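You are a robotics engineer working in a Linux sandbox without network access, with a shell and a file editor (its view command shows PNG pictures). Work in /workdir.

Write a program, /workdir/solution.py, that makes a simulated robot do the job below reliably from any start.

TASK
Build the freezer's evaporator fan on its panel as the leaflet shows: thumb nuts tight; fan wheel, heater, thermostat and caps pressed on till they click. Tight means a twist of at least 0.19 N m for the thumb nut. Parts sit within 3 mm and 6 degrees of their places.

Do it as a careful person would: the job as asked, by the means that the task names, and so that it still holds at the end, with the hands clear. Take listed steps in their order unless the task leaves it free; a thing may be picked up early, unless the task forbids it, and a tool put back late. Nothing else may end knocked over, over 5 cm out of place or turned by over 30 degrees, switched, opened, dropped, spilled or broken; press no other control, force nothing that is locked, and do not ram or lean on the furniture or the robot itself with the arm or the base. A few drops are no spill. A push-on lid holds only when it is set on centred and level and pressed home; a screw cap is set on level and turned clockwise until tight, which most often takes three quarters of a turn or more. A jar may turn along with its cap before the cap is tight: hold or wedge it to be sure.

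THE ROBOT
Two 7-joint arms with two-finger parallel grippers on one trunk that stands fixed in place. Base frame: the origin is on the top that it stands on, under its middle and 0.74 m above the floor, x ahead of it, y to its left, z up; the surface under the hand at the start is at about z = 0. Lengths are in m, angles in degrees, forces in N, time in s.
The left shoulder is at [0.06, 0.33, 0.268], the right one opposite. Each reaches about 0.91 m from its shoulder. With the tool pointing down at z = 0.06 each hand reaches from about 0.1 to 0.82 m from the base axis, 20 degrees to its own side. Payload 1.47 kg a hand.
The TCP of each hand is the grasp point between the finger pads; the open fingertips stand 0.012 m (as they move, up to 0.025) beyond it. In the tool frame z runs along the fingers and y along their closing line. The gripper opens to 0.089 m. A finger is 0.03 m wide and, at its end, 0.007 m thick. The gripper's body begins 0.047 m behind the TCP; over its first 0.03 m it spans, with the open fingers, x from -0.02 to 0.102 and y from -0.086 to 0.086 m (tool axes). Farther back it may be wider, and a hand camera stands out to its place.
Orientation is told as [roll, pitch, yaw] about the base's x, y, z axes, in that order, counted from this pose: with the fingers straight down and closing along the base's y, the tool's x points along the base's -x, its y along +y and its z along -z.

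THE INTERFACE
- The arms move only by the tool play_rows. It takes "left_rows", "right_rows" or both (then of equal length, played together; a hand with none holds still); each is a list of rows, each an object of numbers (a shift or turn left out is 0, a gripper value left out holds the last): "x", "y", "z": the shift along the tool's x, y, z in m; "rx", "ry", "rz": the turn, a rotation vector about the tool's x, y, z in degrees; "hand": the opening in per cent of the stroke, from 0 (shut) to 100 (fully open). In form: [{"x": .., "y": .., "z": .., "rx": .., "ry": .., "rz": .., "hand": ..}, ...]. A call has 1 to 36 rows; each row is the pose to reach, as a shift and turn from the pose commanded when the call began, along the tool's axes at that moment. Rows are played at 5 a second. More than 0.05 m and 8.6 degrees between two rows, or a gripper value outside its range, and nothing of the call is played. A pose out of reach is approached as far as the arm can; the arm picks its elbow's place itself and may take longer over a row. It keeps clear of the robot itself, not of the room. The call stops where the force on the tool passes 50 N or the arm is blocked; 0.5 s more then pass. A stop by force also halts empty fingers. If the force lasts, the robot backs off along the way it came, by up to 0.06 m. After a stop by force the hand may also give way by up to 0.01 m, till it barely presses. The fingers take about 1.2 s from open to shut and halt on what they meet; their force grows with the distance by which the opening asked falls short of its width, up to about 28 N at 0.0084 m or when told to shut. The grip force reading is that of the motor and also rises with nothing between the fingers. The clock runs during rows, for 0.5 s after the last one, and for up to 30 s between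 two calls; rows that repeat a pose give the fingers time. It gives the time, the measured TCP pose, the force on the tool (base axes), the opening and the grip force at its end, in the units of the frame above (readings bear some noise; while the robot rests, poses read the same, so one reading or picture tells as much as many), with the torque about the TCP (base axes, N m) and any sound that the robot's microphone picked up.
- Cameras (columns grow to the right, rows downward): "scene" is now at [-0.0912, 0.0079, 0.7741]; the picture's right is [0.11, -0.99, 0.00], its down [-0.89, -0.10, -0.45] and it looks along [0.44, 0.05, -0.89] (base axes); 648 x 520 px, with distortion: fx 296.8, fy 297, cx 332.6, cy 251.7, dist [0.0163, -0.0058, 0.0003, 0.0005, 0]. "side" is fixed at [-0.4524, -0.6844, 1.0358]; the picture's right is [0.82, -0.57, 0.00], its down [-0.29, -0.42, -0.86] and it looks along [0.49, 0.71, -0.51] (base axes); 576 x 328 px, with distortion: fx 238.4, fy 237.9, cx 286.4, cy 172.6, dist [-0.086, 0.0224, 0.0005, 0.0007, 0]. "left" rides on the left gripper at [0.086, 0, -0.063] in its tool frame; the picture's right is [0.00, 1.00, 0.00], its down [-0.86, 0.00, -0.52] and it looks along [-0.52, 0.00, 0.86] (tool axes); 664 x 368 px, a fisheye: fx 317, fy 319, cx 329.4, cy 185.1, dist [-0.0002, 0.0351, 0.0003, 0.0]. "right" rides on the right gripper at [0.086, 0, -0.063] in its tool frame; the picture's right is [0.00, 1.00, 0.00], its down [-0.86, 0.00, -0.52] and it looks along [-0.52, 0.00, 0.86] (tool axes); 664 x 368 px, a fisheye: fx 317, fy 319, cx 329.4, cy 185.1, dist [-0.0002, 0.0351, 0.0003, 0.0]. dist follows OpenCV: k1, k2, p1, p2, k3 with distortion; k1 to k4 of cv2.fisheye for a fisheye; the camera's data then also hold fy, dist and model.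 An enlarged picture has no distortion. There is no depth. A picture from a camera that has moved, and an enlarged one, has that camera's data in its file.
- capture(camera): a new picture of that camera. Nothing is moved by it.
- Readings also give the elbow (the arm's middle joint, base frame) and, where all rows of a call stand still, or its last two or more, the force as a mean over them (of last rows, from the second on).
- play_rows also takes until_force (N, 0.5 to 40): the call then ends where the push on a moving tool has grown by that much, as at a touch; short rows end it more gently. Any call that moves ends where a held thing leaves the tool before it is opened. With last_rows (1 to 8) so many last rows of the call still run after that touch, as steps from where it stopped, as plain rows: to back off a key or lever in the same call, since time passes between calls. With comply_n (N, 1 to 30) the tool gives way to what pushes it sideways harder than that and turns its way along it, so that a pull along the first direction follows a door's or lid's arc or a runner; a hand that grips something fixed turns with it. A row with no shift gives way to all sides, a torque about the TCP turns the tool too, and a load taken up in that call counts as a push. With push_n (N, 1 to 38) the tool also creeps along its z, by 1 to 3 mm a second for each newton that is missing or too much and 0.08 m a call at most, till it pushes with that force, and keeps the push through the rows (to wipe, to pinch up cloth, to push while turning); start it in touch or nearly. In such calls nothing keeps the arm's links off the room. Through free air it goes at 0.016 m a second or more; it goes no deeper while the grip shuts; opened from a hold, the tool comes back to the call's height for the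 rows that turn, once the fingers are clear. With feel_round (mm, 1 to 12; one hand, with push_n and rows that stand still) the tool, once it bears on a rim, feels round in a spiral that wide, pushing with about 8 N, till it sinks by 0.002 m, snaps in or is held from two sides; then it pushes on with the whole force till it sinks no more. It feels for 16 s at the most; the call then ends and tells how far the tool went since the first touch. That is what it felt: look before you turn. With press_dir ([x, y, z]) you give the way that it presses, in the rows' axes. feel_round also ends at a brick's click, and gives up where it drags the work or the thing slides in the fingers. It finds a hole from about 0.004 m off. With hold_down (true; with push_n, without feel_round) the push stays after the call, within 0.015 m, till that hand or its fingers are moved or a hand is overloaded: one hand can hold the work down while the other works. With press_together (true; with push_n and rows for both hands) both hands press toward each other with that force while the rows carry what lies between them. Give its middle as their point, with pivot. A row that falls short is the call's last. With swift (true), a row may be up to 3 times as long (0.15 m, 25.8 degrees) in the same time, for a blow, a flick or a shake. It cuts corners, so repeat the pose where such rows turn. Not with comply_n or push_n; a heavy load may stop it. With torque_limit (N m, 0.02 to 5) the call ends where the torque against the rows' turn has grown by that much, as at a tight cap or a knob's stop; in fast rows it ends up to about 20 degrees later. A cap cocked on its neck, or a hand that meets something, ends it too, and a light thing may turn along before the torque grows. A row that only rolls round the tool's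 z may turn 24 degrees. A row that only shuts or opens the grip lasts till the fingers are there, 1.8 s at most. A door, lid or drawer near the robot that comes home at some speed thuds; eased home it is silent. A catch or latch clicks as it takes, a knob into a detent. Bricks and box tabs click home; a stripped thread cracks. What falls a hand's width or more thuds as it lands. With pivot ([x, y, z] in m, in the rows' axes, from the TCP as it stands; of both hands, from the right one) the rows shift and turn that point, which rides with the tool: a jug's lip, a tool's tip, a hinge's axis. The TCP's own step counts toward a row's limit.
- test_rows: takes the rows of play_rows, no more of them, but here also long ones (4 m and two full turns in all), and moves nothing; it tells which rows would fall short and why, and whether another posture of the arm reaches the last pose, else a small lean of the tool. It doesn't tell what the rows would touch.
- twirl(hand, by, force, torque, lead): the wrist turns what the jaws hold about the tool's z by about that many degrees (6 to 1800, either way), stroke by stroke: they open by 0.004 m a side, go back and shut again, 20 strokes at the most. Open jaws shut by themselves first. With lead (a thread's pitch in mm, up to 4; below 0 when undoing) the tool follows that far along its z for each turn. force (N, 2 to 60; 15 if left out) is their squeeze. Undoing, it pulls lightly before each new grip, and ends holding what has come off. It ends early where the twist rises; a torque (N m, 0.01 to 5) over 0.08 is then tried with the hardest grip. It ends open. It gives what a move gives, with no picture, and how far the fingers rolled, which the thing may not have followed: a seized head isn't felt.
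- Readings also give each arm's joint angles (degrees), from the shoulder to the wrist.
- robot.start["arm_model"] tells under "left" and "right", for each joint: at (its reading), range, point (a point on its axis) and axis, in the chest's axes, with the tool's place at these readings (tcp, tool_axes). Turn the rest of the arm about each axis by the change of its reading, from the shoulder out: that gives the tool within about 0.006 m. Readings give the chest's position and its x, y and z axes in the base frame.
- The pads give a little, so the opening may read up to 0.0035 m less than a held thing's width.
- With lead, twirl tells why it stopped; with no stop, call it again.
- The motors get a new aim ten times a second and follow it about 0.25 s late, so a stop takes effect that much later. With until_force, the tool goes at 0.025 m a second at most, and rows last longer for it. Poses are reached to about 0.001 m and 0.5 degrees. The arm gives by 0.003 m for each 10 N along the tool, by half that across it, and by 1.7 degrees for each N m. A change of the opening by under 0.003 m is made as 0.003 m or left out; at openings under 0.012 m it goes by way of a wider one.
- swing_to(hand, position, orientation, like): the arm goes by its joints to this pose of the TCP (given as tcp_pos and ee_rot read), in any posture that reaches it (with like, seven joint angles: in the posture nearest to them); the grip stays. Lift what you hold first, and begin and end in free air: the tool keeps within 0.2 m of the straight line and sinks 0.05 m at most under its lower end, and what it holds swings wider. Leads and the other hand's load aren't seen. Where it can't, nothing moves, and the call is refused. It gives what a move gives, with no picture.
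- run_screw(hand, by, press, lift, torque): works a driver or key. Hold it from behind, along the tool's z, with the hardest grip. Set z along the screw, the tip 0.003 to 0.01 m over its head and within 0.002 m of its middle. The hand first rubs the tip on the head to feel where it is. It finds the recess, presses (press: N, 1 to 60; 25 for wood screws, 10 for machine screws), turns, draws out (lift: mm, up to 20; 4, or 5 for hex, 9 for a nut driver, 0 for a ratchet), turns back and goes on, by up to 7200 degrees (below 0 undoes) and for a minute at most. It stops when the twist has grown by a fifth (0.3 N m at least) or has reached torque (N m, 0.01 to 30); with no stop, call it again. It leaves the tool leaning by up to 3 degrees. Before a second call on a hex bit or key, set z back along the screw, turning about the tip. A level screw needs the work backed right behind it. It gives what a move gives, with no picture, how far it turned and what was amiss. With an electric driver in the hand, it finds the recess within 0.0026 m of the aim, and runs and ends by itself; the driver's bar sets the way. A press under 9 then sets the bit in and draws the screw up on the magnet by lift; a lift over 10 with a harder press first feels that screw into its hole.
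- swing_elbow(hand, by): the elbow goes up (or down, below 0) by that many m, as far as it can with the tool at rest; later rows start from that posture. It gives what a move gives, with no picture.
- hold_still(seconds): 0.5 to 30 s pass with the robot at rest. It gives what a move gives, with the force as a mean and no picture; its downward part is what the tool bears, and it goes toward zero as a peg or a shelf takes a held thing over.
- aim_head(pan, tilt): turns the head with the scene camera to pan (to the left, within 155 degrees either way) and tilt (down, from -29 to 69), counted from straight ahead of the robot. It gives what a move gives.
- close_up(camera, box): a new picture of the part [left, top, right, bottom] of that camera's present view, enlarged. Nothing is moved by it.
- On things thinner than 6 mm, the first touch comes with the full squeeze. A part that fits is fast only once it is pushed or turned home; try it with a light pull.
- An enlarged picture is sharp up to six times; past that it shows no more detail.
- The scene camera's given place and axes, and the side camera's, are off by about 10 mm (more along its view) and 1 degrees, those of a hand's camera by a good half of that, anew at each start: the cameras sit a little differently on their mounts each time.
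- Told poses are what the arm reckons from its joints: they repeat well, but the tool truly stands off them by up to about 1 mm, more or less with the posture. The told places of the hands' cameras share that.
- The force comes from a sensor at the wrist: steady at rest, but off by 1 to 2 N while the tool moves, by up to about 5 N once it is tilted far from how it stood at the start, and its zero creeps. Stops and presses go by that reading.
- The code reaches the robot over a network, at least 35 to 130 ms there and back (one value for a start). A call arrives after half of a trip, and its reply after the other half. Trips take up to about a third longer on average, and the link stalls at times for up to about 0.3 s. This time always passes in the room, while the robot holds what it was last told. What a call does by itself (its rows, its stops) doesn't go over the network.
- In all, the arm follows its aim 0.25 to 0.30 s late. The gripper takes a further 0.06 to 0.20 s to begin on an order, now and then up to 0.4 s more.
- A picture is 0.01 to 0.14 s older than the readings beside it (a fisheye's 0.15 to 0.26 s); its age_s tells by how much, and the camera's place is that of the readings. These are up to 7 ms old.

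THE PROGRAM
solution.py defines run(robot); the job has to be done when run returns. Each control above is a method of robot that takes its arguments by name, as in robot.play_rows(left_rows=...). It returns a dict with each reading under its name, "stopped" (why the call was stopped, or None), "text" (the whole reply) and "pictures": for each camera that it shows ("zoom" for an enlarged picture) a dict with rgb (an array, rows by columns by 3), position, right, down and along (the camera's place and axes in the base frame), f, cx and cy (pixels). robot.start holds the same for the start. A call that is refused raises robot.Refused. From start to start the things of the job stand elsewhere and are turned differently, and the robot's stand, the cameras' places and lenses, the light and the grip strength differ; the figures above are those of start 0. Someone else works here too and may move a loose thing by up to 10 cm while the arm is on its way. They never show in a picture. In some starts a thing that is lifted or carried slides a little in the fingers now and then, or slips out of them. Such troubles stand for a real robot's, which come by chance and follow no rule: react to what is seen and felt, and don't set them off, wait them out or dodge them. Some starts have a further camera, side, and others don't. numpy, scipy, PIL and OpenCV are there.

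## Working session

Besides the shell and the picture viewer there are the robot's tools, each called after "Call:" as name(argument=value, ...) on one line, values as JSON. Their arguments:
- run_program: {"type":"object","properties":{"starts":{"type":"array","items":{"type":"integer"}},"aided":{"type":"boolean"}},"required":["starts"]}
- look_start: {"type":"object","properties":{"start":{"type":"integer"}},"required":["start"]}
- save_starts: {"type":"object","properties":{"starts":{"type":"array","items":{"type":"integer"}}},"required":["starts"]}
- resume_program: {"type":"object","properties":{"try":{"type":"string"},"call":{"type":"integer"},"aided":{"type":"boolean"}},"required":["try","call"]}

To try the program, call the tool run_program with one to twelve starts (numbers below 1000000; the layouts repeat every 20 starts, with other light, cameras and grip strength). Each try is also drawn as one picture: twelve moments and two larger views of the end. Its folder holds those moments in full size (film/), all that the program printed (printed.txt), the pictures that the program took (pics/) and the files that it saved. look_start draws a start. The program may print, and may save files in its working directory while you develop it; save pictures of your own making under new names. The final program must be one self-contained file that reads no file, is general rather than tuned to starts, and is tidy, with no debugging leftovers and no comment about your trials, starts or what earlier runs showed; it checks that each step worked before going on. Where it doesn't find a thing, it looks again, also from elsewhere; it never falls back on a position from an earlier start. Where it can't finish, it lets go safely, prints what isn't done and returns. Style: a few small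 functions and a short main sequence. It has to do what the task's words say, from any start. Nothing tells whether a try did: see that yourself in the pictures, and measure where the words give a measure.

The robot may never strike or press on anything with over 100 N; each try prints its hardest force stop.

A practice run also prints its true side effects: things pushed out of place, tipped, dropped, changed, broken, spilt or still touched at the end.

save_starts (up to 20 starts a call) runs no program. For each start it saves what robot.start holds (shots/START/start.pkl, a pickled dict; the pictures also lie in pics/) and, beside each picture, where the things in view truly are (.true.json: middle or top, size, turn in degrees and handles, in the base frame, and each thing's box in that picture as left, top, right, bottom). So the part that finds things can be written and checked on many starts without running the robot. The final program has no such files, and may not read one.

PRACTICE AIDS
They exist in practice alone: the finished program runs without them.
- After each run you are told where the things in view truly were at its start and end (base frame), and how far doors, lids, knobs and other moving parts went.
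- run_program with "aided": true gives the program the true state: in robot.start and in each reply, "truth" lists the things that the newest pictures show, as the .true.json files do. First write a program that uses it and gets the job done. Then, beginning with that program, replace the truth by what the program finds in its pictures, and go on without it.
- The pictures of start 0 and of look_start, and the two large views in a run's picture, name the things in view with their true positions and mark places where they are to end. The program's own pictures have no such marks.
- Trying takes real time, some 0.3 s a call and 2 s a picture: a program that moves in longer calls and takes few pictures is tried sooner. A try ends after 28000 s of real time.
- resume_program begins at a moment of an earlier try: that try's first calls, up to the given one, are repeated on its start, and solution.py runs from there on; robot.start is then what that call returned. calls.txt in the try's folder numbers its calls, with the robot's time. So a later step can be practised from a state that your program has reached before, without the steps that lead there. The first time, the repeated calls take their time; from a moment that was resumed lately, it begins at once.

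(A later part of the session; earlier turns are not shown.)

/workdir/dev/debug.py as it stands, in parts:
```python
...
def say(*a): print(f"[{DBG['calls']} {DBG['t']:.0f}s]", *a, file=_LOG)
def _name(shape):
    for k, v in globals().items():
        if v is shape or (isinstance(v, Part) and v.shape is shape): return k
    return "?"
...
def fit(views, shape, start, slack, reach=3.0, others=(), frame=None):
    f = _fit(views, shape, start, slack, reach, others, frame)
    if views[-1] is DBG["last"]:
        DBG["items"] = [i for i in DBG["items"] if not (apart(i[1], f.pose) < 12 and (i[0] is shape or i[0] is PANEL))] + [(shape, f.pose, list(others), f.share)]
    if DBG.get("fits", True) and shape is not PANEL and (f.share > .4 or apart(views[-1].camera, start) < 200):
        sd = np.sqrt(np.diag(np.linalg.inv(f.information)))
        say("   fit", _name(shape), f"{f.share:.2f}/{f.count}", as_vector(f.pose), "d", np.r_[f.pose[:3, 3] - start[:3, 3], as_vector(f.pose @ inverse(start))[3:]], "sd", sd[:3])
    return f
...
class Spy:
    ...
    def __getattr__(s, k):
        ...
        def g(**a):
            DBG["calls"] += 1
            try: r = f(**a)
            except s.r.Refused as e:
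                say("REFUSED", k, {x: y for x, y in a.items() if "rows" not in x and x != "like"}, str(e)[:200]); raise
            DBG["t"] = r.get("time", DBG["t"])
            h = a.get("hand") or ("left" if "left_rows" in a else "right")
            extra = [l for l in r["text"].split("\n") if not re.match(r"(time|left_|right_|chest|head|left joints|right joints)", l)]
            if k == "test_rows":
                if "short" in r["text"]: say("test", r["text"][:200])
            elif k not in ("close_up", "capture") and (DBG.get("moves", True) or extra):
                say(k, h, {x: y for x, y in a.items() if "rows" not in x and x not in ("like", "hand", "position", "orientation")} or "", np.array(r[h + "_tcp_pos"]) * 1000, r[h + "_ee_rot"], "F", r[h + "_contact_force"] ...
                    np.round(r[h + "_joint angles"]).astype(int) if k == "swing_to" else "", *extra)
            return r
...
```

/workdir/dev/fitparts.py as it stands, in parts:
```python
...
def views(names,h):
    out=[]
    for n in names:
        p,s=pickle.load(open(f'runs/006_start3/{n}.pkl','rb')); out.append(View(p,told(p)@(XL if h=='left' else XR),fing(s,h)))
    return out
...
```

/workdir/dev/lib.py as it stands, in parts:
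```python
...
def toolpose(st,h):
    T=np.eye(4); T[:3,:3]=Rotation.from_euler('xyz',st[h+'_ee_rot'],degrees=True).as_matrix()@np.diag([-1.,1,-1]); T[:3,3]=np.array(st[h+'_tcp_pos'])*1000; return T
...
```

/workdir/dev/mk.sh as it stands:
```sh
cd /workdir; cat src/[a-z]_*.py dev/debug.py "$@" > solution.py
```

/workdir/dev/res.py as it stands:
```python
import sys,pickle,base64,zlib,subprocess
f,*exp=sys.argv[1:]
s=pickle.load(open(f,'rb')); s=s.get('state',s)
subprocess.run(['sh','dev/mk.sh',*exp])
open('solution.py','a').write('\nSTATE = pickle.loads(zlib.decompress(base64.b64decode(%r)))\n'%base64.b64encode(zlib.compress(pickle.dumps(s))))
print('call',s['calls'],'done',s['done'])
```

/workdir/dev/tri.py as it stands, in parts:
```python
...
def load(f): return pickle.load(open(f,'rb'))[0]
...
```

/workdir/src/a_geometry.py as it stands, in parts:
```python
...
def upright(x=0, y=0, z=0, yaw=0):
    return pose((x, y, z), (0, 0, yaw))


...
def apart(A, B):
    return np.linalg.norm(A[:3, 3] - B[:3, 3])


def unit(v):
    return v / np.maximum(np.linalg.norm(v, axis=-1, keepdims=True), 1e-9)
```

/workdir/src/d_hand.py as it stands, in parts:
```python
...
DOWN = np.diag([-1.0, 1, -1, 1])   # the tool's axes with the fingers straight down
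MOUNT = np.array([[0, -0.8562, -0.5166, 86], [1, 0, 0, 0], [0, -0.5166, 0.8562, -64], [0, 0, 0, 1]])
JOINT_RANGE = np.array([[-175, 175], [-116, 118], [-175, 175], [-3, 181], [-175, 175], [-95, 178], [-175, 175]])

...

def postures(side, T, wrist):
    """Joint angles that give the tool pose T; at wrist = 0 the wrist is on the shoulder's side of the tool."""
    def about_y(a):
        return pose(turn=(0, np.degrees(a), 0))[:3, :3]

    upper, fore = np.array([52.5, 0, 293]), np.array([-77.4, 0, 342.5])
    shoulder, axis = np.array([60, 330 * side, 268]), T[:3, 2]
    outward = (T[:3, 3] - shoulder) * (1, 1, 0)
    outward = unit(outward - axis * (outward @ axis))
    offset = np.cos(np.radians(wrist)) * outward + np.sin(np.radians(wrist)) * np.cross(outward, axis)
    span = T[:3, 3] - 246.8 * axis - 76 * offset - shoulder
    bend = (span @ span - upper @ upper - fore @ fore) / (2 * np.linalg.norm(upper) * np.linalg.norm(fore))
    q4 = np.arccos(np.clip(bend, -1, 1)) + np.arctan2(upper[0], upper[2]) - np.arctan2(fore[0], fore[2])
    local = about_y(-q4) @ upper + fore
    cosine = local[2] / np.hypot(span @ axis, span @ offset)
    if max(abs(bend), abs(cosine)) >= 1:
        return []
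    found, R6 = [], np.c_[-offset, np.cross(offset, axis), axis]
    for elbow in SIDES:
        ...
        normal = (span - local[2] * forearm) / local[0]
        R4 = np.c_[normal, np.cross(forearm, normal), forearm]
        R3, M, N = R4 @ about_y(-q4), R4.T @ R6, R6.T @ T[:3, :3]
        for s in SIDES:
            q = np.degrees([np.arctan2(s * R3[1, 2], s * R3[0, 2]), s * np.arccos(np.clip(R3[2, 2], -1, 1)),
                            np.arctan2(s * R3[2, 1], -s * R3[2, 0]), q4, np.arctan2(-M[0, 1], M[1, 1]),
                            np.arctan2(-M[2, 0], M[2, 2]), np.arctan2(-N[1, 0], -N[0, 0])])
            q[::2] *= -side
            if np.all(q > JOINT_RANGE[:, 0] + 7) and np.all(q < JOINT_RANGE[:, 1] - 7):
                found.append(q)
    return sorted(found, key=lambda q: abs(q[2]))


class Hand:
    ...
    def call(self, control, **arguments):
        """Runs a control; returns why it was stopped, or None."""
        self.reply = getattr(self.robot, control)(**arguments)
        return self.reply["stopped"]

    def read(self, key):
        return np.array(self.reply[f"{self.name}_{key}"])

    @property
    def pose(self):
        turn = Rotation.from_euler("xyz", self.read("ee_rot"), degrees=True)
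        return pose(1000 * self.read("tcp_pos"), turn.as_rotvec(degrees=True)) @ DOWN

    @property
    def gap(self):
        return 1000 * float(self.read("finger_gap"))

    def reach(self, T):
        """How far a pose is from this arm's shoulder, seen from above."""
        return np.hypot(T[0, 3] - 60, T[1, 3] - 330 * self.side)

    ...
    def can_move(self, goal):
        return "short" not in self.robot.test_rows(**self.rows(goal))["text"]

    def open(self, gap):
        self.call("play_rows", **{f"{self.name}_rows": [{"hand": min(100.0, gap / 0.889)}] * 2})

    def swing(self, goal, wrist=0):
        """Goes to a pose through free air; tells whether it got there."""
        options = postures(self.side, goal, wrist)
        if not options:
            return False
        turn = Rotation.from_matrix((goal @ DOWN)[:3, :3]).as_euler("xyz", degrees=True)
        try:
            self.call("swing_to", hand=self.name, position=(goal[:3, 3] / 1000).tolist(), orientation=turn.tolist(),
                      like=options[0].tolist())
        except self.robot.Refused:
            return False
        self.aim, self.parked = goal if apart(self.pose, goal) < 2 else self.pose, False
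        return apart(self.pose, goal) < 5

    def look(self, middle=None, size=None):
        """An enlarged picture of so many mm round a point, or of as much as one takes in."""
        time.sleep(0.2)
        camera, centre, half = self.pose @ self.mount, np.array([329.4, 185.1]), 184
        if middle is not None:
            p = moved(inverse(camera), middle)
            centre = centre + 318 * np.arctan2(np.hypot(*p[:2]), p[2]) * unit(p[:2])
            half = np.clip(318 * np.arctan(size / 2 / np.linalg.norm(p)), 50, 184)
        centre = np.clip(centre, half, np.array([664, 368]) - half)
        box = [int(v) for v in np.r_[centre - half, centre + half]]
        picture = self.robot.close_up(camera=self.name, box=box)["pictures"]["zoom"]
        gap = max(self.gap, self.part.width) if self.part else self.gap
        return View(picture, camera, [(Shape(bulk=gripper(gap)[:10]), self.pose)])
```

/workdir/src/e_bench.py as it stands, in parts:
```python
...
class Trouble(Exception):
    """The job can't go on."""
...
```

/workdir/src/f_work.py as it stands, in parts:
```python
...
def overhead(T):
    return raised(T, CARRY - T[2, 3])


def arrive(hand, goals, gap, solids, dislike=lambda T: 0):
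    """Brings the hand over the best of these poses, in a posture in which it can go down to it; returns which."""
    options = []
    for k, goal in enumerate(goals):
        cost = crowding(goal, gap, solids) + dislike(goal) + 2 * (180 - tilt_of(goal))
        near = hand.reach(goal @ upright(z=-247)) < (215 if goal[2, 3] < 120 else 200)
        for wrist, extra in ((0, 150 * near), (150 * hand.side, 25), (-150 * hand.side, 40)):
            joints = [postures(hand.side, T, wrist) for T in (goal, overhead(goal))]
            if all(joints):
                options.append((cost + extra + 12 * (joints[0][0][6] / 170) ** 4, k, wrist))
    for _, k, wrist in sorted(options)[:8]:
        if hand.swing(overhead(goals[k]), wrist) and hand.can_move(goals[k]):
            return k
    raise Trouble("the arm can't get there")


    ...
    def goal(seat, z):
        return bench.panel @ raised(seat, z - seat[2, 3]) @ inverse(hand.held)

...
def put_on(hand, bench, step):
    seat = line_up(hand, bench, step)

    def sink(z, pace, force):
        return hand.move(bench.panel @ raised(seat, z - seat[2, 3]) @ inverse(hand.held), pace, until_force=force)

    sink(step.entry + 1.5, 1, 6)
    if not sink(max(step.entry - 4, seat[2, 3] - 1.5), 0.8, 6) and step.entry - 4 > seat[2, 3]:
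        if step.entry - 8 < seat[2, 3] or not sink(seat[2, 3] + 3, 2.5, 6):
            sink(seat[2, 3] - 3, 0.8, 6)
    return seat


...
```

```bash
cd /workdir; cat runs/013_start3/log.txt runs/013_start3/printed.txt | cut -c1-420
```

```text
[88 168s] play_rows left  [311.8 433.1  35.5] [0.1, 0.1, -165.0] F [0.1, -0.6, -0.1] gap 24.4  stopped in row 2 (left hand): the held thing left the tool; the commanded pose is now the measured one
[91 172s] bias [ 0.27  0.   -0.28] [ -0.72   0.47  31.02 178.27  23.47   0.39] 23.2
[94 175s]    fit BUSH 0.88/343 [ 291.16   86.17  213.45    0.41    0.16 -102.3 ] d [ 0.05  0.26 -0.24  0.05  0.03  0.  ] sd [0.07 0.01 0.07]
[95 175s]    fit PANEL_DETAILS 0.76/652 [290.77  86.44  -0.08   0.22   0.04 -87.24] d [-0.12  0.05  0.13  0.03  0.07  0.01] sd [0.05 0.07 0.21]
[97 178s]    fit BUSH 0.90/311 [ 289.79   86.85   44.22    0.58    0.23 -102.3 ] d [-0.03  0.55 -0.5   0.15 -0.18  0.  ] sd [0.07 0.01 0.07]
[98 178s]    fit PANEL_DETAILS 0.82/336 [289.63  86.18   0.51   0.18   0.12 -87.19] d [-1.14 -0.25  0.59  0.02  0.07  0.05] sd [0.07 0.05 0.12]
[100 180s]    fit BUSH 0.91/76 [ 289.9    87.15   21.53    0.45    0.01 -102.3 ] d [-0.01  0.63 -0.67 -0.12 -0.03 -0.  ] sd [0.23 0.03 0.21]
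[101 180s]    fit PANEL_DETAILS 0.79/215 [289.88  86.12   0.63   0.17   0.13 -87.18] d [ 0.25 -0.06  0.12  0.    0.01  0.  ] sd [0.12 0.05 0.17]
[102 182s] gap 23.2
[105 187s] try 0 0 [-0.36 -0.04 18.27] [-0.26 -0.15 16.37] [0.41 0.28 0.1 ]
[109 193s] try 0.5 0 [ 0.74  0.   18.57] [ 0.66  0.21 16.17] [ 0.29 -0.21  0.7 ]
[113 200s] try -0.5 0 [-0.34  0.26 17.67] [-0.35 -0.05 15.27] [ 0.48 -0.32  0.4 ]
[117 206s] try 0 0.5 [-0.3   1.15 17.57] [-0.3   1.15 16.07] [ 0.09 -0.1   1.4 ]
[121 212s] try 0 -0.5 [ 0.03 -0.16 17.77] [-0.07 -0.36 15.57] [ 0.42  0.28 -0.3 ]
[125 219s] try 1 0 [ 1.03 -0.21 17.67] [ 0.95 -0.11 15.67] [0.21 0.29 0.3 ]
[129 226s] try -1 0 [-0.97 -0.21 18.37] [-1.06 -0.11 16.17] [-0.   0.   0.1]
[133 232s] try 0 1 [-0.02  0.84 18.57] [-0.    1.04 16.37] [-0.01 -0.2   0.2 ]
[137 239s] try 0 -1 [-0.31 -1.05 17.67] [-0.3  -1.05 15.27] [-0.09  0.3   0.2 ]
[139 242s] gap 20.8
[142 247s] try 0 0 [ 0.05  0.24 18.37] [-0.05  0.04 16.27] [-0.1  0.1  0.1]
[146 253s] try 0.5 0 [ 0.54  0.01 18.27] [ 0.45  0.12 15.97] [ 0.1 -0.   0. ]
[150 260s] try -0.5 0 [-0.35  0.16 18.27] [-0.44  0.16 15.77] [-0.11 -0.09  0.3 ]
[154 266s] try 0 0.5 [ 0.38  0.82 18.47] [ 0.18  0.73 15.97] [-0.1   0.01  0.6 ]
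[158 272s] try 0 -0.5 [ 0.22 -0.37 17.67] [ 0.03 -0.46 15.57] [-0.12 -0.39 -0.  ]
[162 279s] try 1 0 [ 1.07  0.59 17.67] [ 1.07  0.39 15.47] [0.41 0.18 0.1 ]
[166 286s] try -1 0 [-1.26 -0.1  17.67] [-1.04  0.29 15.37] [-0.3  -0.09  0.1 ]
[170 292s] try 0 1 [-0.2   1.05 17.37] [-0.1   1.04 15.57] [ 0.03  0.6  -0.3 ]
[174 299s] try 0 -1 [-0.4  -0.84 17.37] [-0.38 -0.54 15.47] [-0.2   0.01 -0.4 ]
[178 313s] play_rows left {'push_n': 10, 'feel_round': 3} [292.3  87.4  44.3] [0.4, 0.2, 93.6] F [-1.0, 0.0, 1.1] gap 19.6  the left tool went since the first touch: [0.0014, 0.0038, -0.0028] stopped in row 3 (left hand): it sank and bears again, or is held from two sides; the commanded pose is now the measured one
[178 313s] felt [-2.07  1.85 12.47]
[182 327s] play_rows left {'push_n': 10, 'feel_round': 3} [289.9  84.4  44.6] [-0.1, -0.1, 94.6] F [0.0, 0.6, 1.0] gap 19.6  the left tool went since the first touch: [-0.0013, -0.0022, 0.0006] stopped in row 3 (left hand): it sank and bears again, or is held from two sides; the commanded pose is now the measured one
[182 327s] felt [ 0.65 -0.44 12.78]
[185 330s]    fit BUSH 0.57/349 [ 289.28   89.38   57.2    -3.13   -4.26 -101.85] d [-0.18  4.03 -3.5  -4.68 -0.03 -0.02] sd [0.08 0.05 0.13]
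```

```bash
cd /workdir; python3 - <<'EOF'
def sub(f, a, b):
    s=open(f).read(); assert a in s, (f,a); open(f,'w').write(s.replace(a,b))
sub('src/d_hand.py','''        self.call("play_rows", **{f"{self.name}_rows": [{"hand": min(100.0, gap / 0.889)}] * 2})''','''        for _ in range(3):
            if not self.call("play_rows", **{f"{self.name}_rows": [{"hand": min(100.0, gap / 0.889)}]}):
                return
            self.aim = self.pose''')
sub('src/f_work.py','''    sink(step.entry + 1.5, 1, 6)
''','''    if step.part.squeeze:
        hand.open(0)
    sink(step.entry + 1.5, 1, 6)
''')
sub('dev/debug.py','''say("   fit", _name(shape)''','''(_name(shape) in ("PANEL_DETAILS",) or apart(views[-1].camera, start) < 215) and say("   fit", _name(shape)''')
sub('dev/debug.py',''', "sd", sd[:3])''',''')''')
sub('dev/debug.py','''            extra = [l for l in r["text"]''','''            extra = [l.split("; the commanded")[0].replace("the force on the tool changed by as much as was asked", "TOUCH") for l in r["text"]''')
EOF
python3 dev/res.py runs/010_start3/n_2.pkl dev/e5.py
```

```text
call 80 done 2
```

Call:
resume_program(try="010_start3", call=80)

```text
start 3: the program crashed; ended at 324 s after 140 calls; force stops 0; side effects: fan nut is still touched; picture: runs/014_start3/film.png
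truly, at the start (base frame, m): fan panel middle [0.294, 0.031, 0.073], turned -87.0 degrees; motor bush middle [0.312, 0.434, 0.011], turned -81.0 degrees; motor bush middle [0.321, 0.377, 0.011], turned -81.0 degrees; fan motor middle [0.367, 0.298, 0.053], turned -81.0 degrees; long spacer middle [0.371, 0.445, 0.032], turned -81.0 degrees; long spacer middle [0.379, 0.39, 0.032], turned -81.0 degrees; motor strap middle [0.221, 0.301, 0.009], turned -81.0 degrees; fan guard middle [0.376, -0.24, 0.012], turned -90.0 degrees; red grommet middle [0.251, -0.379, 0.01], turned -62.0 degrees; red grommet middle [0.238, -0.332, 0.01], turned -115.0 degrees; red grommet middle [0.221, -0.298, 0.01], turned -90.0 degrees; red grommet middle [0.184, -0.296, 0.01], turned 157.0 degrees; thumb nut middle [0.255, 0.422, 0.011], turned -81.0 degrees; thumb nut middle [0.2, 0.414, 0.011], turned -81.0 degrees; evaporator fan wheel middle [0.22, -0.214, 0.019], turned -90.0 degrees; push cap middle [0.271, 0.339, 0.014], turned -81.0 degrees
truly, at the end (base frame, m): fan panel middle [0.294, 0.031, 0.073], turned -87.0 degrees; motor bush middle [0.291, 0.086, 0.019], turned 176.0 degrees; fan motor middle [0.305, 0.087, 0.063], turned -86.0 degrees; long spacer middle [0.288, 0.133, 0.04], turned -154.0 degrees; long spacer middle [0.294, 0.041, 0.04], turned -79.0 degrees; motor strap middle [0.291, 0.087, 0.073], turned -87.0 degrees; fan guard middle [0.376, -0.24, 0.012], turned -90.0 degrees; red grommet middle [0.251, -0.379, 0.01], turned -62.0 degrees; red grommet middle [0.238, -0.332, 0.01], turned -115.0 degrees; red grommet middle [0.221, -0.298, 0.01], turned -90.0 degrees; red grommet middle [0.184, -0.296, 0.01], turned 157.0 degrees; thumb nut middle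 [0.254, 0.423, 0.224], turned -81.0 degrees; thumb nut middle [0.199, 0.414, 0.011], turned -81.0 degrees; evaporator fan wheel middle [0.22, -0.214, 0.019], turned -90.0 degrees; push cap middle [0.27, 0.339, 0.014], turned -81.0 degrees; push cap middle [0.276, 0.294, 0.014], turned -82.0 degrees
Traceback (most recent call last):
  File "solution.py", line 962, in run
    put_on(hand, bench, step)
    ~~~~~~^^^^^^^^^^^^^^^^^^^
  File "solution.py", line 835, in put_on
    seat = line_up(hand, bench, step)
  File "solution.py", line 824, in line_up
    seat = seats[arrive(hand, goals, step.part.width + OPENING, obstacles(bench), facing_away)]
                 ~~~~~~^^^^^^^^^^^^^^^^^^^^^^^^^^^^^^^^^^^^^^^^^^^^^^^^^^^^^^^^^^^^^^^^^^^^^^^
  File "solution.py", line 734, in arrive
    raise Trouble("the arm can't get there")
<run_path>.Trouble: the arm can't get there
```

```bash
cd /workdir; cat runs/014_start3/printed.txt; grep -v 'fit\|swing_to' runs/014_start3/log.txt | grep "until_force\|=====\|height\|twirl" | cut -c1-330
```

```text
Traceback (most recent call last):
  File "solution.py", line 962, in run
    put_on(hand, bench, step)
    ~~~~~~^^^^^^^^^^^^^^^^^^^
  File "solution.py", line 835, in put_on
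    seat = line_up(hand, bench, step)
  File "solution.py", line 824, in line_up
    seat = seats[arrive(hand, goals, step.part.width + OPENING, obstacles(bench), facing_away)]
                 ~~~~~~^^^^^^^^^^^^^^^^^^^^^^^^^^^^^^^^^^^^^^^^^^^^^^^^^^^^^^^^^^^^^^^^^^^^^^^
  File "solution.py", line 734, in arrive
    raise Trouble("the arm can't get there")
<run_path>.Trouble: the arm can't get there
[80 0s] ===== bush
[87 166s] play_rows left {'until_force': 6} [311.7 432.5  35.2] [0.1, 0.1, -164.9] F [0.2, -0.5, 0.1] gap 34.8 
[104 184s] play_rows left {'until_force': 6} [289.7  85.9  49.9] [0.0, 0.1, 92.7] F [0.2, -0.4, 0.3] gap 20.8 
[105 187s] play_rows left {'until_force': 6} [289.9  85.9  44.2] [0.0, 0.1, 92.7] F [0.2, -0.5, 0.0] gap 20.8 
[106 188s] play_rows left {'until_force': 6} [290.   85.8  42.9] [0.0, 0.1, 92.7] F [0.1, -0.5, -0.1] gap 20.8  stopped in row 4 (left hand): TOUCH
[106 188s] height 11.363372545616532 12.0 [ -0.24  -0.1   -0.64   0.11   0.14 -15.21]
[110 193s] ===== motor
[117 202s] play_rows left {'until_force': 6} [352.4 295.5  70.4] [0.1, 0.1, 98.0] F [0.0, 0.0, -0.4] gap 19.6 
[132 217s] play_rows left {'until_force': 6} [289.5  86.6  91. ] [-0.8, 0.3, 93.2] F [0.1, -0.6, -4.2] gap 8.8 
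[133 219s] play_rows left {'until_force': 6} [289.5  86.5  85.1] [-0.8, 0.3, 93.2] F [-0.1, -0.7, -4.1] gap 8.8 
[134 220s] play_rows left {'until_force': 6} [289.3  86.8  83.9] [-0.8, 0.3, 93.2] F [-0.5, -0.4, -4.2] gap 8.8 
[135 222s] play_rows left {'until_force': 6} [289.6  86.6  80.8] [-0.8, 0.3, 93.2] F [0.2, -0.7, -2.6] gap 8.8  stopped in row 8 (left hand): TOUCH
[135 222s] height 17.164103735588995 17.0 [-0.14 -0.2   0.16  0.   -0.   -0.01]
[139 227s] ===== bush
[146 236s] play_rows left {'until_force': 6} [318.9 376.1  35.3] [0.2, 0.0, -165.0] F [0.1, -0.4, -0.3] gap 35.6 
[163 254s] play_rows left {'until_force': 6} [290.6  86.6 140.4] [-0.3, 0.1, 107.8] F [-0.2, -0.4, 0.1] gap 20.8 
[164 256s] play_rows left {'until_force': 6} [289.6  86.7 134.1] [-0.3, 0.1, 107.8] F [0.0, -0.4, -0.1] gap 20.8 
[165 261s] play_rows left {'until_force': 6} [289.9  86.9  86.8] [-0.3, 0.1, 107.7] F [0.0, -0.1, 0.2] gap 23.6 
[166 263s] play_rows left {'until_force': 6} [289.9  86.7  85.5] [-0.3, 0.1, 107.7] F [-0.3, 0.0, 0.5] gap 23.6  stopped in row 7 (left hand): TOUCH
[166 263s] height 55.02743745030761 54.0 [-0.01 -0.16  1.03  0.06  0.06 -0.08]
[170 268s] ===== strap
[177 278s] play_rows left {'until_force': 6} [220.3 301.4  31.7] [-0.2, 0.1, -82.2] F [0.0, -0.3, 0.1] gap 34.8 
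[194 294s] play_rows left {'until_force': 6} [291.2  86.1 137.1] [0.3, -0.2, -87.0] F [-0.4, -0.2, -0.4] gap 24.0 
[195 296s] play_rows left {'until_force': 6} [291.7  85.8 132.1] [0.3, -0.2, -87.0] F [-0.1, -0.1, -0.2] gap 24.0 
[196 300s] play_rows left {'until_force': 6} [291.3  85.7  99.1] [0.3, -0.2, -87.1] F [-0.3, -0.2, -0.1] gap 24.0 
[197 302s] play_rows left {'until_force': 6} [291.5  85.8  96.3] [0.3, -0.1, -87.1] F [-0.3, 0.3, 0.6] gap 24.0  stopped in row 8 (left hand): TOUCH
[197 302s] height 68.46260975445601 68.0 [  0.14   0.16   0.46   0.26  -0.32 179.92]
[201 307s] ===== thumb nut
[208 317s] play_rows left {'until_force': 6} [255.8 423.4  31.8] [-0.1, -0.1, 0.1] F [-0.1, -0.2, 0.3] gap 35.6 
```

```bash
cd /workdir; sed -n '/===== thumb/,$p' runs/014_start3/log.txt | cut -c1-330
```

```text
[201 307s] ===== thumb nut
[202 311s] swing_to left  [254.1 423.6 244.9] [0.0, -0.1, 0.2] F [-0.2, -0.1, 0.1] gap 35.6 [ 31 -30 -38 136 161 -70   4]
[205 312s] play_rows left  [254.  423.7 244.9] [0.0, -0.1, 0.2] F [-0.3, -0.3, 0.0] gap 35.6 
[206 314s] play_rows left  [254.7 423.8  71.8] [-0.1, 0.0, 0.1] F [-0.2, -0.2, 0.3] gap 35.6 
[207 314s]    fit NUT 0.89/332 [256.05 423.21   2.83  -0.02  -0.03   0.  ] d [ 1.12 -1.02 -0.08 -0.03 -0.03 -0.  ]
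[208 317s] play_rows left {'until_force': 6} [255.8 423.4  31.8] [-0.1, -0.1, 0.1] F [-0.1, -0.2, 0.3] gap 35.6 
[209 319s] play_rows left  [255.7 423.4  31.8] [-0.1, -0.1, 0.1] F [-0.3, 0.1, 0.4] gap 25.2 
[210 319s]    fit NUT 0.81/307 [256.63 423.57   3.85  -0.03  -0.32   0.  ] d [ 0.58  0.37  1.02 -0.02 -0.29  0.  ]
[211 321s] play_rows left  [255.8 423.6  51.8] [-0.1, -0.1, 0.1] F [-0.4, -0.1, -0.5] gap 25.2 
[212 323s] play_rows left  [255.4 423.3 244.8] [0.0, -0.1, 0.2] F [-0.4, 0.1, -0.7] gap 25.2 
[213 323s] REFUSED swing_to {'hand': 'left', 'position': [0.2904116230924804, 0.1327579061884194, 0.245], 'orientation': [0.027773683843501408, 0.3447576371863428, -131.9950578958027]} it found no way there; nothing moved
[214 323s] REFUSED swing_to {'hand': 'left', 'position': [0.29075222170661635, 0.1324337862594915, 0.245], 'orientation': [-0.006621115353372095, 0.3645173365004602, -146.9952186372703]} it found no way there; nothing moved
[215 323s] REFUSED swing_to {'hand': 'left', 'position': [0.29080657131949766, 0.13024162390873056, 0.245], 'orientation': [-0.18521660705823878, 0.3162530867862293, 138.0039149756072]} it found no way there; nothing moved
[216 323s] REFUSED swing_to {'hand': 'left', 'position': [0.2882902977898967, 0.12984667759500185, 0.245], 'orientation': [-0.1567105742374236, 0.10326651228697538, 48.004220816801514]} it found no way there; nothing moved
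[217 323s] REFUSED swing_to {'hand': 'left', 'position': [0.2911302345172896, 0.1315815611083528, 0.245], 'orientation': [-0.08462521585732581, 0.37461683083606884, -176.99562103279035]} it found no way there; nothing moved
[218 323s] REFUSED swing_to {'hand': 'left', 'position': [0.2910314922761578, 0.130654505996144, 0.245], 'orientation': [-0.1572283180042955, 0.34436152539470466, 153.00402417885994]} it found no way there; nothing moved
[219 323s] REFUSED swing_to {'hand': 'left', 'position': [0.2879496991757607, 0.1301707975239297, 0.245], 'orientation': [-0.12231618582921198, 0.08350716523269815, 33.004329023411145]} it found no way there; nothing moved
[220 323s] REFUSED swing_to {'hand': 'left', 'position': [0.289160205079479, 0.12951135894115895, 0.245], 'orientation': [-0.20472587200038772, 0.16556362631596233, 78.00400743349981]} it found no way there; nothing moved
```

```bash
cd /workdir; cat > /tmp/k.py <<'EOF'
exec(open('/workdir/dev/lib.py').read())
for r,z in ((165,32),(165,245),(200,32),(215,32),(260,245),(260,330)):
    print('r',r,'z',z)
    for w in range(0,181,30):
        T=upright(60+r,330,z,180-w)@DOWN
        print('  ',w,[np.round(q).astype(int).tolist() for q in postures(1,T,w)][:2])
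EOF
python3 /tmp/k.py; grep -h "test\|REFUSED" runs/00[78]*/printed.txt | cut -c1-250 | head -20
```

```text
r 165 z 32
   0 []
   30 []
   60 []
   90 []
   120 [[87, -23, -70, 166, 135, -31, 120], [-93, 23, 110, 166, 135, -31, 120]]
   150 [[73, -10, -63, 162, 158, -25, 60], [-107, 10, 117, 162, 158, -25, 60]]
   180 []
r 165 z 245
   0 [[0, -69, 0, 160, 0, 89, 0]]
   30 [[-38, -76, 21, 159, 21, 95, -60], [142, 76, -159, 159, 21, 95, -60]]
   60 [[-74, -94, 32, 155, 35, 114, -120], [106, 94, -148, 155, 35, 114, -120]]
   90 []
   120 [[80, -54, -38, 147, 150, -82, 120], [-100, 54, 142, 147, 150, -82, 120]]
   150 [[46, -38, -26, 144, 164, -72, 60], [-134, 38, 154, 144, 164, -72, 60]]
   180 []
r 200 z 32
   0 []
   30 []
   60 []
   90 []
   120 [[100, -24, -84, 159, 131, -33, 120], [-80, 24, 96, 159, 131, -33, 120]]
   150 [[-75, 10, 84, 155, 156, -26, 60], [105, -10, -96, 155, 156, -26, 60]]
   180 []
r 215 z 32
   0 []
   30 []
   60 []
   90 []
   120 [[105, -26, -89, 156, 130, -35, 120], [-75, 26, 91, 156, 130, -35, 120]]
   150 [[-64, 11, 73, 152, 156, -27, 60], [116, -11, -107, 152, 156, -27, 60]]
   180 []
r 260 z 245
   0 [[0, -44, 0, 151, 0, 74, 0]]
   30 [[-47, -56, 35, 149, 28, 83, -60], [133, 56, -145, 149, 28, 83, -60]]
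   60 [[-87, -88, 45, 144, 50, 113, -120], [93, 88, -135, 144, 50, 113, -120]]
   90 []
   120 [[99, -53, -58, 132, 137, -85, 120], [-81, 53, 122, 132, 137, -85, 120]]
   150 [[73, -26, -54, 128, 158, -70, 60], [-107, 26, 126, 128, 158, -70, 60]]
   180 []
r 260 z 330
   0 [[0, -43, 0, 136, 0, 87, 0]]
   30 [[-51, -54, 30, 135, 24, 95, -60], [129, 54, -150, 135, 24, 95, -60]]
   60 [[-91, -79, 37, 130, 42, 118, -120], [89, 79, -143, 130, 42, 118, -120]]
   90 []
   120 [[-155, -107, 10, 119, 39, 165, 120]]
   150 [[74, -27, -50, 115, 159, -84, 60], [-106, 27, 130, 115, 159, -84, 60]]
   180 []
```

```bash
cd /workdir; cat dev/kin.py | head -24; cat > /tmp/k.py <<'EOF'
exec(open('/workdir/dev/lib.py').read())
st=pickle.load(open('/workdir/shots/3/start.pkl','rb'))
def fk(h,q):
    m=st['arm_model'][h]; T=np.eye(4)
    js=m['joints'] if 'joints' in m else m
    for j,a in zip(js,q):
        p=np.array(j['point'])*1000; T=T@pose(p,np.array(j['axis'])*(a-j['at']))@pose(-p)
    E=np.eye(4); E[:3,3]=np.array(m['tcp'])*1000; E[:3,:3]=np.array(m['tool_axes']).T
    return upright(z=268)@T@E
print({k:(v if k!='joints' else v[0]) for k,v in st['arm_model']['left'].items()})
for h,s in(('left',1),('right',-1)):
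    print(fk(h,st[h+'_joint angles'])[:3],toolpose(st,h)[:3])
    print(h,postures(s,upright(260,330*s,245,90)@DOWN,150*s))
    for q in ([0,-60,0,150,90,0,0],[0,-60,0,150,90,0,90],[0,-60,0,150,90,0,-90]):
        T=fk(h,q); print(q,T[:3,3],Rotation.from_matrix((T@DOWN)[:3,:3]).as_euler('xyz',degrees=True),T[:3,:3].T.round(2).tolist())
EOF
python3 /tmp/k.py 2>&1 | tail -30
```

```text
import numpy as np
from scipy.spatial.transform import Rotation as Rot
R0 = np.diag([-1.0, 1.0, -1.0])
def rpy(r): return Rot.from_euler('xyz', r, degrees=True).as_matrix() @ R0
PTS = np.array([[0,0,0],[0,0,0],[0,0,.293],[.0525,0,.293],[-.0249,0,.6355],[-.0249,0,.6355],[-.1009,0,.7325],[-.1009,0,.8823]])
LO = np.array([-175,-116,-175,-3,-175,-95,-175.]); HI = np.array([175,118,175,181,175,178,175.])
SH = {'left': np.array([.06,.33,.268]), 'right': np.array([.06,-.33,.268])}
SG = {'left': np.array([-1,1,-1,1,-1,1,-1.]), 'right': np.ones(7)}
def rz(a): c,s=np.cos(a),np.sin(a); return np.array([[c,-s,0],[s,c,0],[0,0,1]])
def ry(a): c,s=np.cos(a),np.sin(a); return np.array([[c,0,s],[0,1,0],[-s,0,c]])
def fk(h,q):
    q=np.radians(np.array(q)*SG[h]); R=np.eye(3); p=SH[h].copy(); P=[p]; Rs=[]
    for j in range(7):
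        R=R@(rz(q[j]) if j%2==0 else ry(q[j])); p=p+R@(PTS[j+1]-PTS[j]); P.append(p); Rs.append(R)
    return np.array(P), R@np.diag([-1.,-1,1]), Rs
def ik(h,p,R,phis):
    a=R[:,2]; out=[]
    rad=p-SH[h]; rad[2]=0; e1=rad-a*(rad@a); e1/=np.linalg.norm(e1); e2=np.cross(e1,a)
    L1,L2=np.hypot(.0525,.293),np.hypot(.0774,.3425); o1,o2=np.arctan2(.0525,.293),np.arctan2(.0774,.3425)
    for phi in phis:
        u=np.cos(phi)*e1+np.sin(phi)*e2; W=p-.2468*a-.076*u-SH[h]; d=np.linalg.norm(W); w=W/d
        c=(d*d-L1*L1-L2*L2)/(2*L1*L2)
        if abs(c)>=1: continue
        q4=np.arccos(c)+o1+o2
{'at': [79.67, -47.59, -47.33, 131.39, -33.37, 85.95, -133.96], 'range': [[-175.0, 175.0], [-116.0, 118.0], [-175.0, 175.0], [-3.0, 181.0], [-175.0, 175.0], [-95.0, 178.0], [-175.0, 175.0]], 'point': [[0.06, 0.33, 0.0], [0.06, 0.33, 0.0], [0.0212, 0.5428, 0.1976], [0.0635, 0.5261, 0.2239], [0.334, 0.3059, 0.2646], [0.334, 0.3059, 0.2646], [0.3872, 0.2516, 0.1677]], 'axis': [[0.0, 0.0, -1.0], [0.9838, 0.1793, 0.0], [0.1324, -0.7264, -0.6744], [0.5778, 0.6094, -0.5429], [-0.6918, 0.7187, 0.0704], [0.7208, 0.6931, 0.0069], [-0.0051, -0.0047, 1.0]], 'slides': [False, False, False, False, False, False, False], 'tcp': [0.3879, 0.2523, 0.0179], 'tool_axes': [[-1.0, 0.0014, -0.0051], [0.0014, 1.0, 0.0047], [0.0051, 0.0047, -1.0]]}
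Traceback (most recent call last):
  File "/tmp/k.py", line 12, in <module>
    print(fk(h,st[h+'_joint angles'])[:3],toolpose(st,h)[:3])
          ~~^^^^^^^^^^^^^^^^^^^^^^^^^
  File "/tmp/k.py", line 7, in fk
    p=np.array(j['point'])*1000; T=T@pose(p,np.array(j['axis'])*(a-j['at']))@pose(-p)
               ~^^^^^^^^^
TypeError: string indices must be integers, not 'str'
```

```bash
cd /workdir; cat > /tmp/k.py <<'EOF'
exec(open('/workdir/dev/lib.py').read())
import sys; sys.path.insert(0,'/workdir/dev'); import kin
def fk(h,q):
    P,R,_=kin.fk(h,q); T=np.eye(4); T[:3,:3]=R; T[:3,3]=P[-1]*1000; return T,P*1000
for h,s in(('left',1),('right',-1)):
    print(h,np.round(postures(s,upright(260,330*s,245,90)@DOWN,150*s)))
    for q in ([0,-60,0,150,90,0,0],[0,-60,0,150,90,0,90],[0,-60,0,150,90,0,-90]):
        T,P=fk(h,q); print(q,T[:3,3],Rotation.from_matrix((T@DOWN)[:3,:3]).as_euler('xyz',degrees=True),T[:3,:3].T.round(2).tolist())
V=np.array([0,-60,0,150,90,0,0.])
for a in ([47,-27,0,140,0,67,140],[31,-30,-38,136,161,-70,4],[73,-26,-54,128,158,-70,60],[-48,-44,1,141,1,82,-47],[49,10,0,90,0,80,-150]):
    Ts=[fk('left',np.array(a)+(V-a)*t)[0][:3,3] for t in np.linspace(0,1,11)]; Ts=np.array(Ts)
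    d=unit(Ts[-1]-Ts[0]); print(a,'dev',np.linalg.norm(np.cross(Ts-Ts[0],d),axis=1).max(),'min z',Ts[:,2].min(),'max x',Ts[:,0].max(), 'y',Ts[:,1].min(),Ts[:,1].max())
# flipped reach
for z in (32,100,245):
    print(z,[r for r in range(100,700,10) if postures(1,upright(60+r,330,z,60)@DOWN,150)][::1][0],[r for r in range(100,700,10) if postures(1,upright(60+r,330,z,60)@DOWN,150)][-1],
      [r for r in range(100,720,10) if postures(1,upright(60+r,330,z,180)@DOWN,0)][0],[r for r in range(100,720,10) if postures(1,upright(60+r,330,z,180)@DOWN,0)][-1])
for r in range(140,600,50): print(r,[np.round(postures(1,upright(60+r,330,z,60)@DOWN,150)[:1]).tolist() for z in (32,245)])
EOF
python3 /tmp/k.py 2>&1 | tail -40
```

```text
<sys>:0: UserWarning: Gimbal lock detected. Setting third angle to zero since it is not possible to uniquely determine all angles.
left [[  54.  -32.  -34.  138.  161.  -70.  120.]
 [-126.   32.  146.  138.  161.  -70.  120.]]
[0, -60, 0, 150, 90, 0, 0] [421.8  406.   537.37] [ 90.   0. -90.] [[0.0, 1.0, 0.0], [0.0, -0.0, 1.0], [1.0, 0.0, -0.0]]
[0, -60, 0, 150, 90, 0, 90] [421.8  406.   537.37] [ -0. -90.   0.] [[-0.0, 0.0, -1.0], [0.0, 1.0, 0.0], [1.0, 0.0, -0.0]]
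[0, -60, 0, 150, 90, 0, -90] [421.8  406.   537.37] [-180.   90.    0.] [[0.0, 0.0, 1.0], [-0.0, -1.0, 0.0], [1.0, 0.0, -0.0]]
right [[  54.  -32.  -34.  138.  161.  -70.  -60.]
 [-126.   32.  146.  138.  161.  -70.  -60.]]
[0, -60, 0, 150, 90, 0, 0] [ 421.8  -406.    537.37] [-90.   0.  90.] [[0.0, -1.0, 0.0], [-0.0, -0.0, -1.0], [1.0, 0.0, -0.0]]
[0, -60, 0, 150, 90, 0, 90] [ 421.8  -406.    537.37] [  0. -90.   0.] [[-0.0, -0.0, -1.0], [-0.0, 1.0, -0.0], [1.0, 0.0, -0.0]]
[0, -60, 0, 150, 90, 0, -90] [ 421.8  -406.    537.37] [-180.   90.    0.] [[0.0, 0.0, 1.0], [0.0, -1.0, 0.0], [1.0, 0.0, -0.0]]
[47, -27, 0, 140, 0, 67, 140] dev 142.91374642918967 min z 243.52107697316072 max x 458.17462930438535 y 59.37777319386612 406.0
[31, -30, -38, 136, 161, -70, 4] dev 116.41076317878759 min z 245.1023468474835 max x 424.9543691816763 y 406.0 509.8800821698988
[73, -26, -54, 128, 158, -70, 60] dev 107.5769628657916 min z 245.87486414171755 max x 451.8200433852091 y 328.81899623041784 446.46898257383543
[-48, -44, 1, 141, 1, 82, -47] dev 71.1009221664881 min z 304.8459951824595 max x 445.4776054417524 y 395.63485623534706 520.8213110933173
[49, 10, 0, 90, 0, 80, -150] dev 149.2329636473141 min z 317.3817615372844 max x 496.6026945305621 y -69.48162780642964 406.0
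32 100 550 250 710
100 100 540 230 710
245 120 470 100 680
140 [[[53.0, -12.0, -43.0, 166.0, 159.0, -24.0, 90.0]], [[42.0, -42.0, -21.0, 147.0, 166.0, -73.0, 90.0]]]
190 [[[96.0, -10.0, -87.0, 157.0, 157.0, -26.0, 90.0]], [[51.0, -34.0, -32.0, 140.0, 162.0, -71.0, 90.0]]]
240 [[[-51.0, 14.0, 60.0, 147.0, 155.0, -28.0, 90.0]], [[66.0, -28.0, -47.0, 132.0, 159.0, -69.0, 90.0]]]
290 [[[-38.0, 20.0, 46.0, 137.0, 153.0, -32.0, 90.0]], [[86.0, -25.0, -67.0, 122.0, 156.0, -70.0, 90.0]]]
340 [[[-32.0, 27.0, 41.0, 126.0, 151.0, -37.0, 90.0]], [[107.0, -26.0, -87.0, 112.0, 153.0, -72.0, 90.0]]]
390 [[[-29.0, 35.0, 39.0, 114.0, 148.0, -43.0, 90.0]], [[-55.0, 31.0, 78.0, 100.0, 149.0, -75.0, 90.0]]]
440 [[[-27.0, 44.0, 40.0, 100.0, 144.0, -50.0, 90.0]], [[-42.0, 39.0, 70.0, 86.0, 143.0, -81.0, 90.0]]]
490 [[[-25.0, 54.0, 45.0, 85.0, 138.0, -59.0, 90.0]], []]
540 [[[-24.0, 71.0, 59.0, 64.0, 122.0, -73.0, 90.0]], []]
590 [[], []]
```

```bash
cd /workdir; python3 - <<'EOF'
def sub(f, a, b):
    s=open(f).read(); assert a in s, (f,a); open(f,'w').write(s.replace(a,b))
f='src/d_hand.py'
s=open(f).read()
a=s.index('    def swing(self'); b=s.index('    def look(self')
s=s[:a]+'''    def swing_to(self, goal, joints):
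        turn = Rotation.from_matrix((goal @ DOWN)[:3, :3]).as_euler("xyz", degrees=True)
        try:
            self.call("swing_to", hand=self.name, position=(goal[:3, 3] / 1000).tolist(), orientation=turn.tolist(),
                      like=[float(q) for q in joints])
        except self.robot.Refused:
            return False
        self.aim, self.parked = goal if apart(self.pose, goal) < 2 else self.pose, False
        return apart(self.pose, goal) < 5

    def swing(self, goal, flipped=False):
        """Goes to a pose through free air; tells whether it got there."""
        options = postures(self.side, goal, flipped)
        if options and flipped != self.flipped:   # the wrist changes sides with the arm drawn in and the hand level
            level_hand = upright(422, 406 * self.side, 537, -90 * self.side) @ pose(turn=(90 * self.side, 0, 0)) @ DOWN
            self.swing_to(level_hand, (0, -60, 0, 150, 90, 0, 0))
        return bool(options) and self.swing_to(goal, options[0])

'''+s[b:]
s=s.replace('''    def reach(self, T):''','''    @property
    def flipped(self):
        return abs(self.read("joint angles")[4]) > 100

    def reach(self, T):''')
s=s.replace('''def postures(side, T, wrist):
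    """Joint angles that give the tool pose T; at wrist = 0 the wrist is on the shoulder's side of the tool."""''','''def postures(side, T, flipped):
    """Joint angles that give the tool pose T, with the wrist on the shoulder's side of the tool or, flipped, beyond it."""''')
s=s.replace('''    offset = np.cos(np.radians(wrist)) * outward + np.sin(np.radians(wrist)) * np.cross(outward, axis)
''','''    offset = -0.866 * outward + 0.5 * side * np.cross(outward, axis) if flipped else outward
''')
s=s.replace('''JOINT_RANGE = np.array([[-175, 175], [-116, 118], [-175, 175], [-3, 181], [-175, 175], [-95, 178], [-175, 175]])''','''JOINT_RANGE = np.array([[-168, 168], [-109, 111], [-168, 168], [4, 176], [-168, 168], [-88, 171], [-168, 168]])''')
s=s.replace('np.all(q > JOINT_RANGE[:, 0] + 7) and np.all(q < JOINT_RANGE[:, 1] - 7)','np.all(q > JOINT_RANGE[:, 0]) and np.all(q < JOINT_RANGE[:, 1])')
open(f,'w').write(s)
f='src/f_work.py'
s=open(f).read()
a=s.index('        near = hand.reach'); b=s.index('    raise Trouble("the arm can')
s=s[:a]+'''        for flipped in (False, True):
            joints = [postures(hand.side, T, flipped) for T in (goal, overhead(goal))]
            if all(joints):
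                strain = 12 * (joints[0][0][6] / 170) ** 4 + 5 * flipped + 20 * (flipped != hand.flipped)
                options.append((cost + strain, k, flipped))
    for _, k, flipped in sorted(options)[:12]:
        if hand.swing(overhead(goals[k]), flipped) and hand.can_move(goals[k]):
            return k
'''+s[b:]
open(f,'w').write(s)
EOF
python3 dev/res.py runs/014_start3/s_6.pkl dev/e5.py
```

```text
call 201 done 6
```

Call:
resume_program(try="014_start3", call=201)

```text
start 3: the program ran to its end; ended at 526 s after 27 calls; force stops 0; side effects: none; picture: runs/015_start3/film.png
truly, at the start (base frame, m): fan panel middle [0.294, 0.031, 0.073], turned -87.0 degrees; motor bush middle [0.312, 0.434, 0.011], turned -81.0 degrees; motor bush middle [0.321, 0.377, 0.011], turned -81.0 degrees; fan motor middle [0.367, 0.298, 0.053], turned -81.0 degrees; long spacer middle [0.371, 0.445, 0.032], turned -81.0 degrees; long spacer middle [0.379, 0.39, 0.032], turned -81.0 degrees; motor strap middle [0.221, 0.301, 0.009], turned -81.0 degrees; fan guard middle [0.376, -0.24, 0.012], turned -90.0 degrees; red grommet middle [0.251, -0.379, 0.01], turned -62.0 degrees; red grommet middle [0.238, -0.332, 0.01], turned -115.0 degrees; red grommet middle [0.221, -0.298, 0.01], turned -90.0 degrees; red grommet middle [0.184, -0.296, 0.01], turned 157.0 degrees; thumb nut middle [0.255, 0.422, 0.011], turned -81.0 degrees; thumb nut middle [0.2, 0.414, 0.011], turned -81.0 degrees; evaporator fan wheel middle [0.22, -0.214, 0.019], turned -90.0 degrees; push cap middle [0.271, 0.339, 0.014], turned -81.0 degrees
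truly, at the end (base frame, m): fan panel middle [0.294, 0.031, 0.073], turned -87.0 degrees; motor bush middle [0.291, 0.086, 0.019], turned 176.0 degrees; fan motor middle [0.305, 0.087, 0.063], turned -86.0 degrees; long spacer middle [0.288, 0.133, 0.04], turned -154.0 degrees; long spacer middle [0.294, 0.041, 0.04], turned -79.0 degrees; motor strap middle [0.291, 0.087, 0.073], turned -87.0 degrees; fan guard middle [0.376, -0.24, 0.012], turned -90.0 degrees; red grommet middle [0.251, -0.379, 0.01], turned -62.0 degrees; red grommet middle [0.238, -0.332, 0.01], turned -115.0 degrees; red grommet middle [0.221, -0.298, 0.01], turned -90.0 degrees; red grommet middle [0.184, -0.296, 0.01], turned 157.0 degrees; thumb nut middle [0.288, 0.132, 0.084], turned -57.0 degrees; thumb nut middle [0.199, 0.414, 0.011], turned -81.0 degrees; evaporator fan wheel middle [0.22, -0.214, 0.019], turned -90.0 degrees; push cap middle [0.27, 0.339, 0.014], turned -81.0 degrees; push cap middle [0.276, 0.294, 0.014], turned -82.0 degrees
```

```bash
cd /workdir; cat runs/015_start3/printed.txt; cat runs/015_start3/log.txt | cut -c1-400
```

```text
[201 0s] ===== thumb nut
[202 312s] swing_to left  [254.3 424.  245.4] [-0.1, 0.0, -0.1] F [-0.1, -0.3, -0.1] gap 35.6 [ 31 -30 -39 136 161 -70   3]
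[205 313s] play_rows left  [254.3 424.  245.4] [-0.1, 0.0, -0.1] F [-0.5, -0.2, 0.2] gap 35.6 
[206 315s] play_rows left  [254.6 424.4  71.9] [-0.1, 0.1, -0.2] F [-0.3, -0.2, 0.2] gap 35.6 
[207 315s]    fit NUT 0.88/332 [255.96 423.59   2.99  -0.03  -0.02   0.  ] d [ 1.01 -0.76 -0.01 -0.04 -0.02 -0.  ]
[208 318s] play_rows left {'until_force': 6} [256.  423.6  31.5] [-0.2, 0.0, -0.2] F [-0.3, -0.2, -0.1] gap 35.6 
[209 320s] play_rows left  [255.9 423.6  31.6] [-0.2, 0.0, -0.2] F [-0.2, -0.1, 0.2] gap 25.2 
[210 320s]    fit NUT 0.81/304 [256.12 423.74   4.21  -0.22   0.06  -0.  ] d [ 0.16  0.14  1.23 -0.19  0.08 -0.  ]
[211 322s] play_rows left  [255.7 423.7  51.9] [-0.2, 0.0, -0.2] F [-0.2, 0.0, -0.8] gap 25.2 
[212 324s] play_rows left  [256.  423.8 245.1] [-0.1, 0.0, -0.1] F [-0.4, -0.1, -0.3] gap 25.2 
[213 327s] swing_to left  [290.1 132.5 245.5] [0.2, 0.0, -132.1] F [-0.1, -0.1, -0.5] gap 25.2 [132 -25 -72 120 154 -70 -61]
[215 327s]    fit NUT 0.75/310 [ 290.73  132.51  218.65    0.59   -0.05 -131.9 ] d [ 1.37  1.32  1.77  0.23 -0.27  0.  ]
[216 327s]    fit PANEL_DETAILS 0.72/535 [292.26  85.68   0.73   0.19  -0.2  -86.99] d [-0.27  0.11  0.21  0.02  0.15  0.07]
[217 329s] play_rows left  [289.  133.  145.4] [0.2, -0.2, -132.2] F [-0.3, -0.2, -0.3] gap 25.2 
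[218 329s]    fit NUT 0.69/306 [ 288.98  132.34  117.85   -0.17   -0.44 -132.  ] d [ 0.24  0.33  0.52 -0.38  0.3  -0.  ]
[219 329s]    fit PANEL_DETAILS 0.78/446 [291.63  85.73   0.57   0.25  -0.15 -87.04] d [-0.62  0.05 -0.16  0.07  0.   -0.05]
[220 332s] play_rows left  [289.5 132.7 123.3] [0.2, 0.4, -132.1] F [-0.3, -0.2, 0.0] gap 25.2 
[221 332s]    fit NUT 0.70/309 [ 289.75  132.31   95.9     0.49   -0.15 -131.9 ] d [ 0.9   0.97  1.39 -0.02  0.01 -0.  ]
[222 332s]    fit PANEL_DETAILS 0.79/380 [291.51  85.08   0.89   0.09  -0.25 -87.03] d [-0.12 -0.65  0.31 -0.17  0.04  0.01]
[223 334s] play_rows left {'until_force': 6} [289.6 133.  119.7] [0.2, 0.4, -132.2] F [-0.2, -0.2, -0.2] gap 25.2 
[224 337s] play_rows left {'until_force': 6} [289.5 132.2 116.1] [0.2, 0.4, -132.2] F [-0.3, 0.1, 0.5] gap 25.2  stopped in row 8 (left hand): TOUCH
[224 337s] height 86.6638885030993 77.0 [  0.28   0.11   9.66   0.13   0.21 -44.98]
[225 402s] twirl left {'by': 1800, 'force': 15, 'torque': 0.3, 'lead': 1} [288.5 130.4 115.1] [-1.1, 0.3, 87.2] F [0.0, 0.0, -0.3] gap 38.0  fingers rolled: 1040.0 strokes: 7
[225 402s] height 85.66562875542381 77.0 [ -0.63   0.     8.67  -0.25  -1.22 174.42]
[226 465s] twirl left {'by': 1800, 'force': 15, 'torque': 0.3, 'lead': 1} [288.7 131.6 114.6] [-0.6, 0.8, 87.0] F [0.1, -0.4, 0.1] gap 36.0  fingers rolled: 900.0 strokes: 6
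[226 465s] height 85.1556464858654 77.0 [ -1.6   -0.01   8.16  -0.97  -0.42 174.23]
[227 526s] twirl left {'by': 1800, 'force': 15, 'torque': 0.3, 'lead': 1} [288.6 131.6 113. ] [1.2, -0.3, -81.0] F [0.1, -0.4, 0.1] gap 36.0  fingers rolled: 431.0 strokes: 6 stopped: the twist at the wrist rose to the torque asked for
[227 526s] height 83.59003019645581 77.0 [ 1.15  0.93  6.59  1.08 -0.2   6.23]
```

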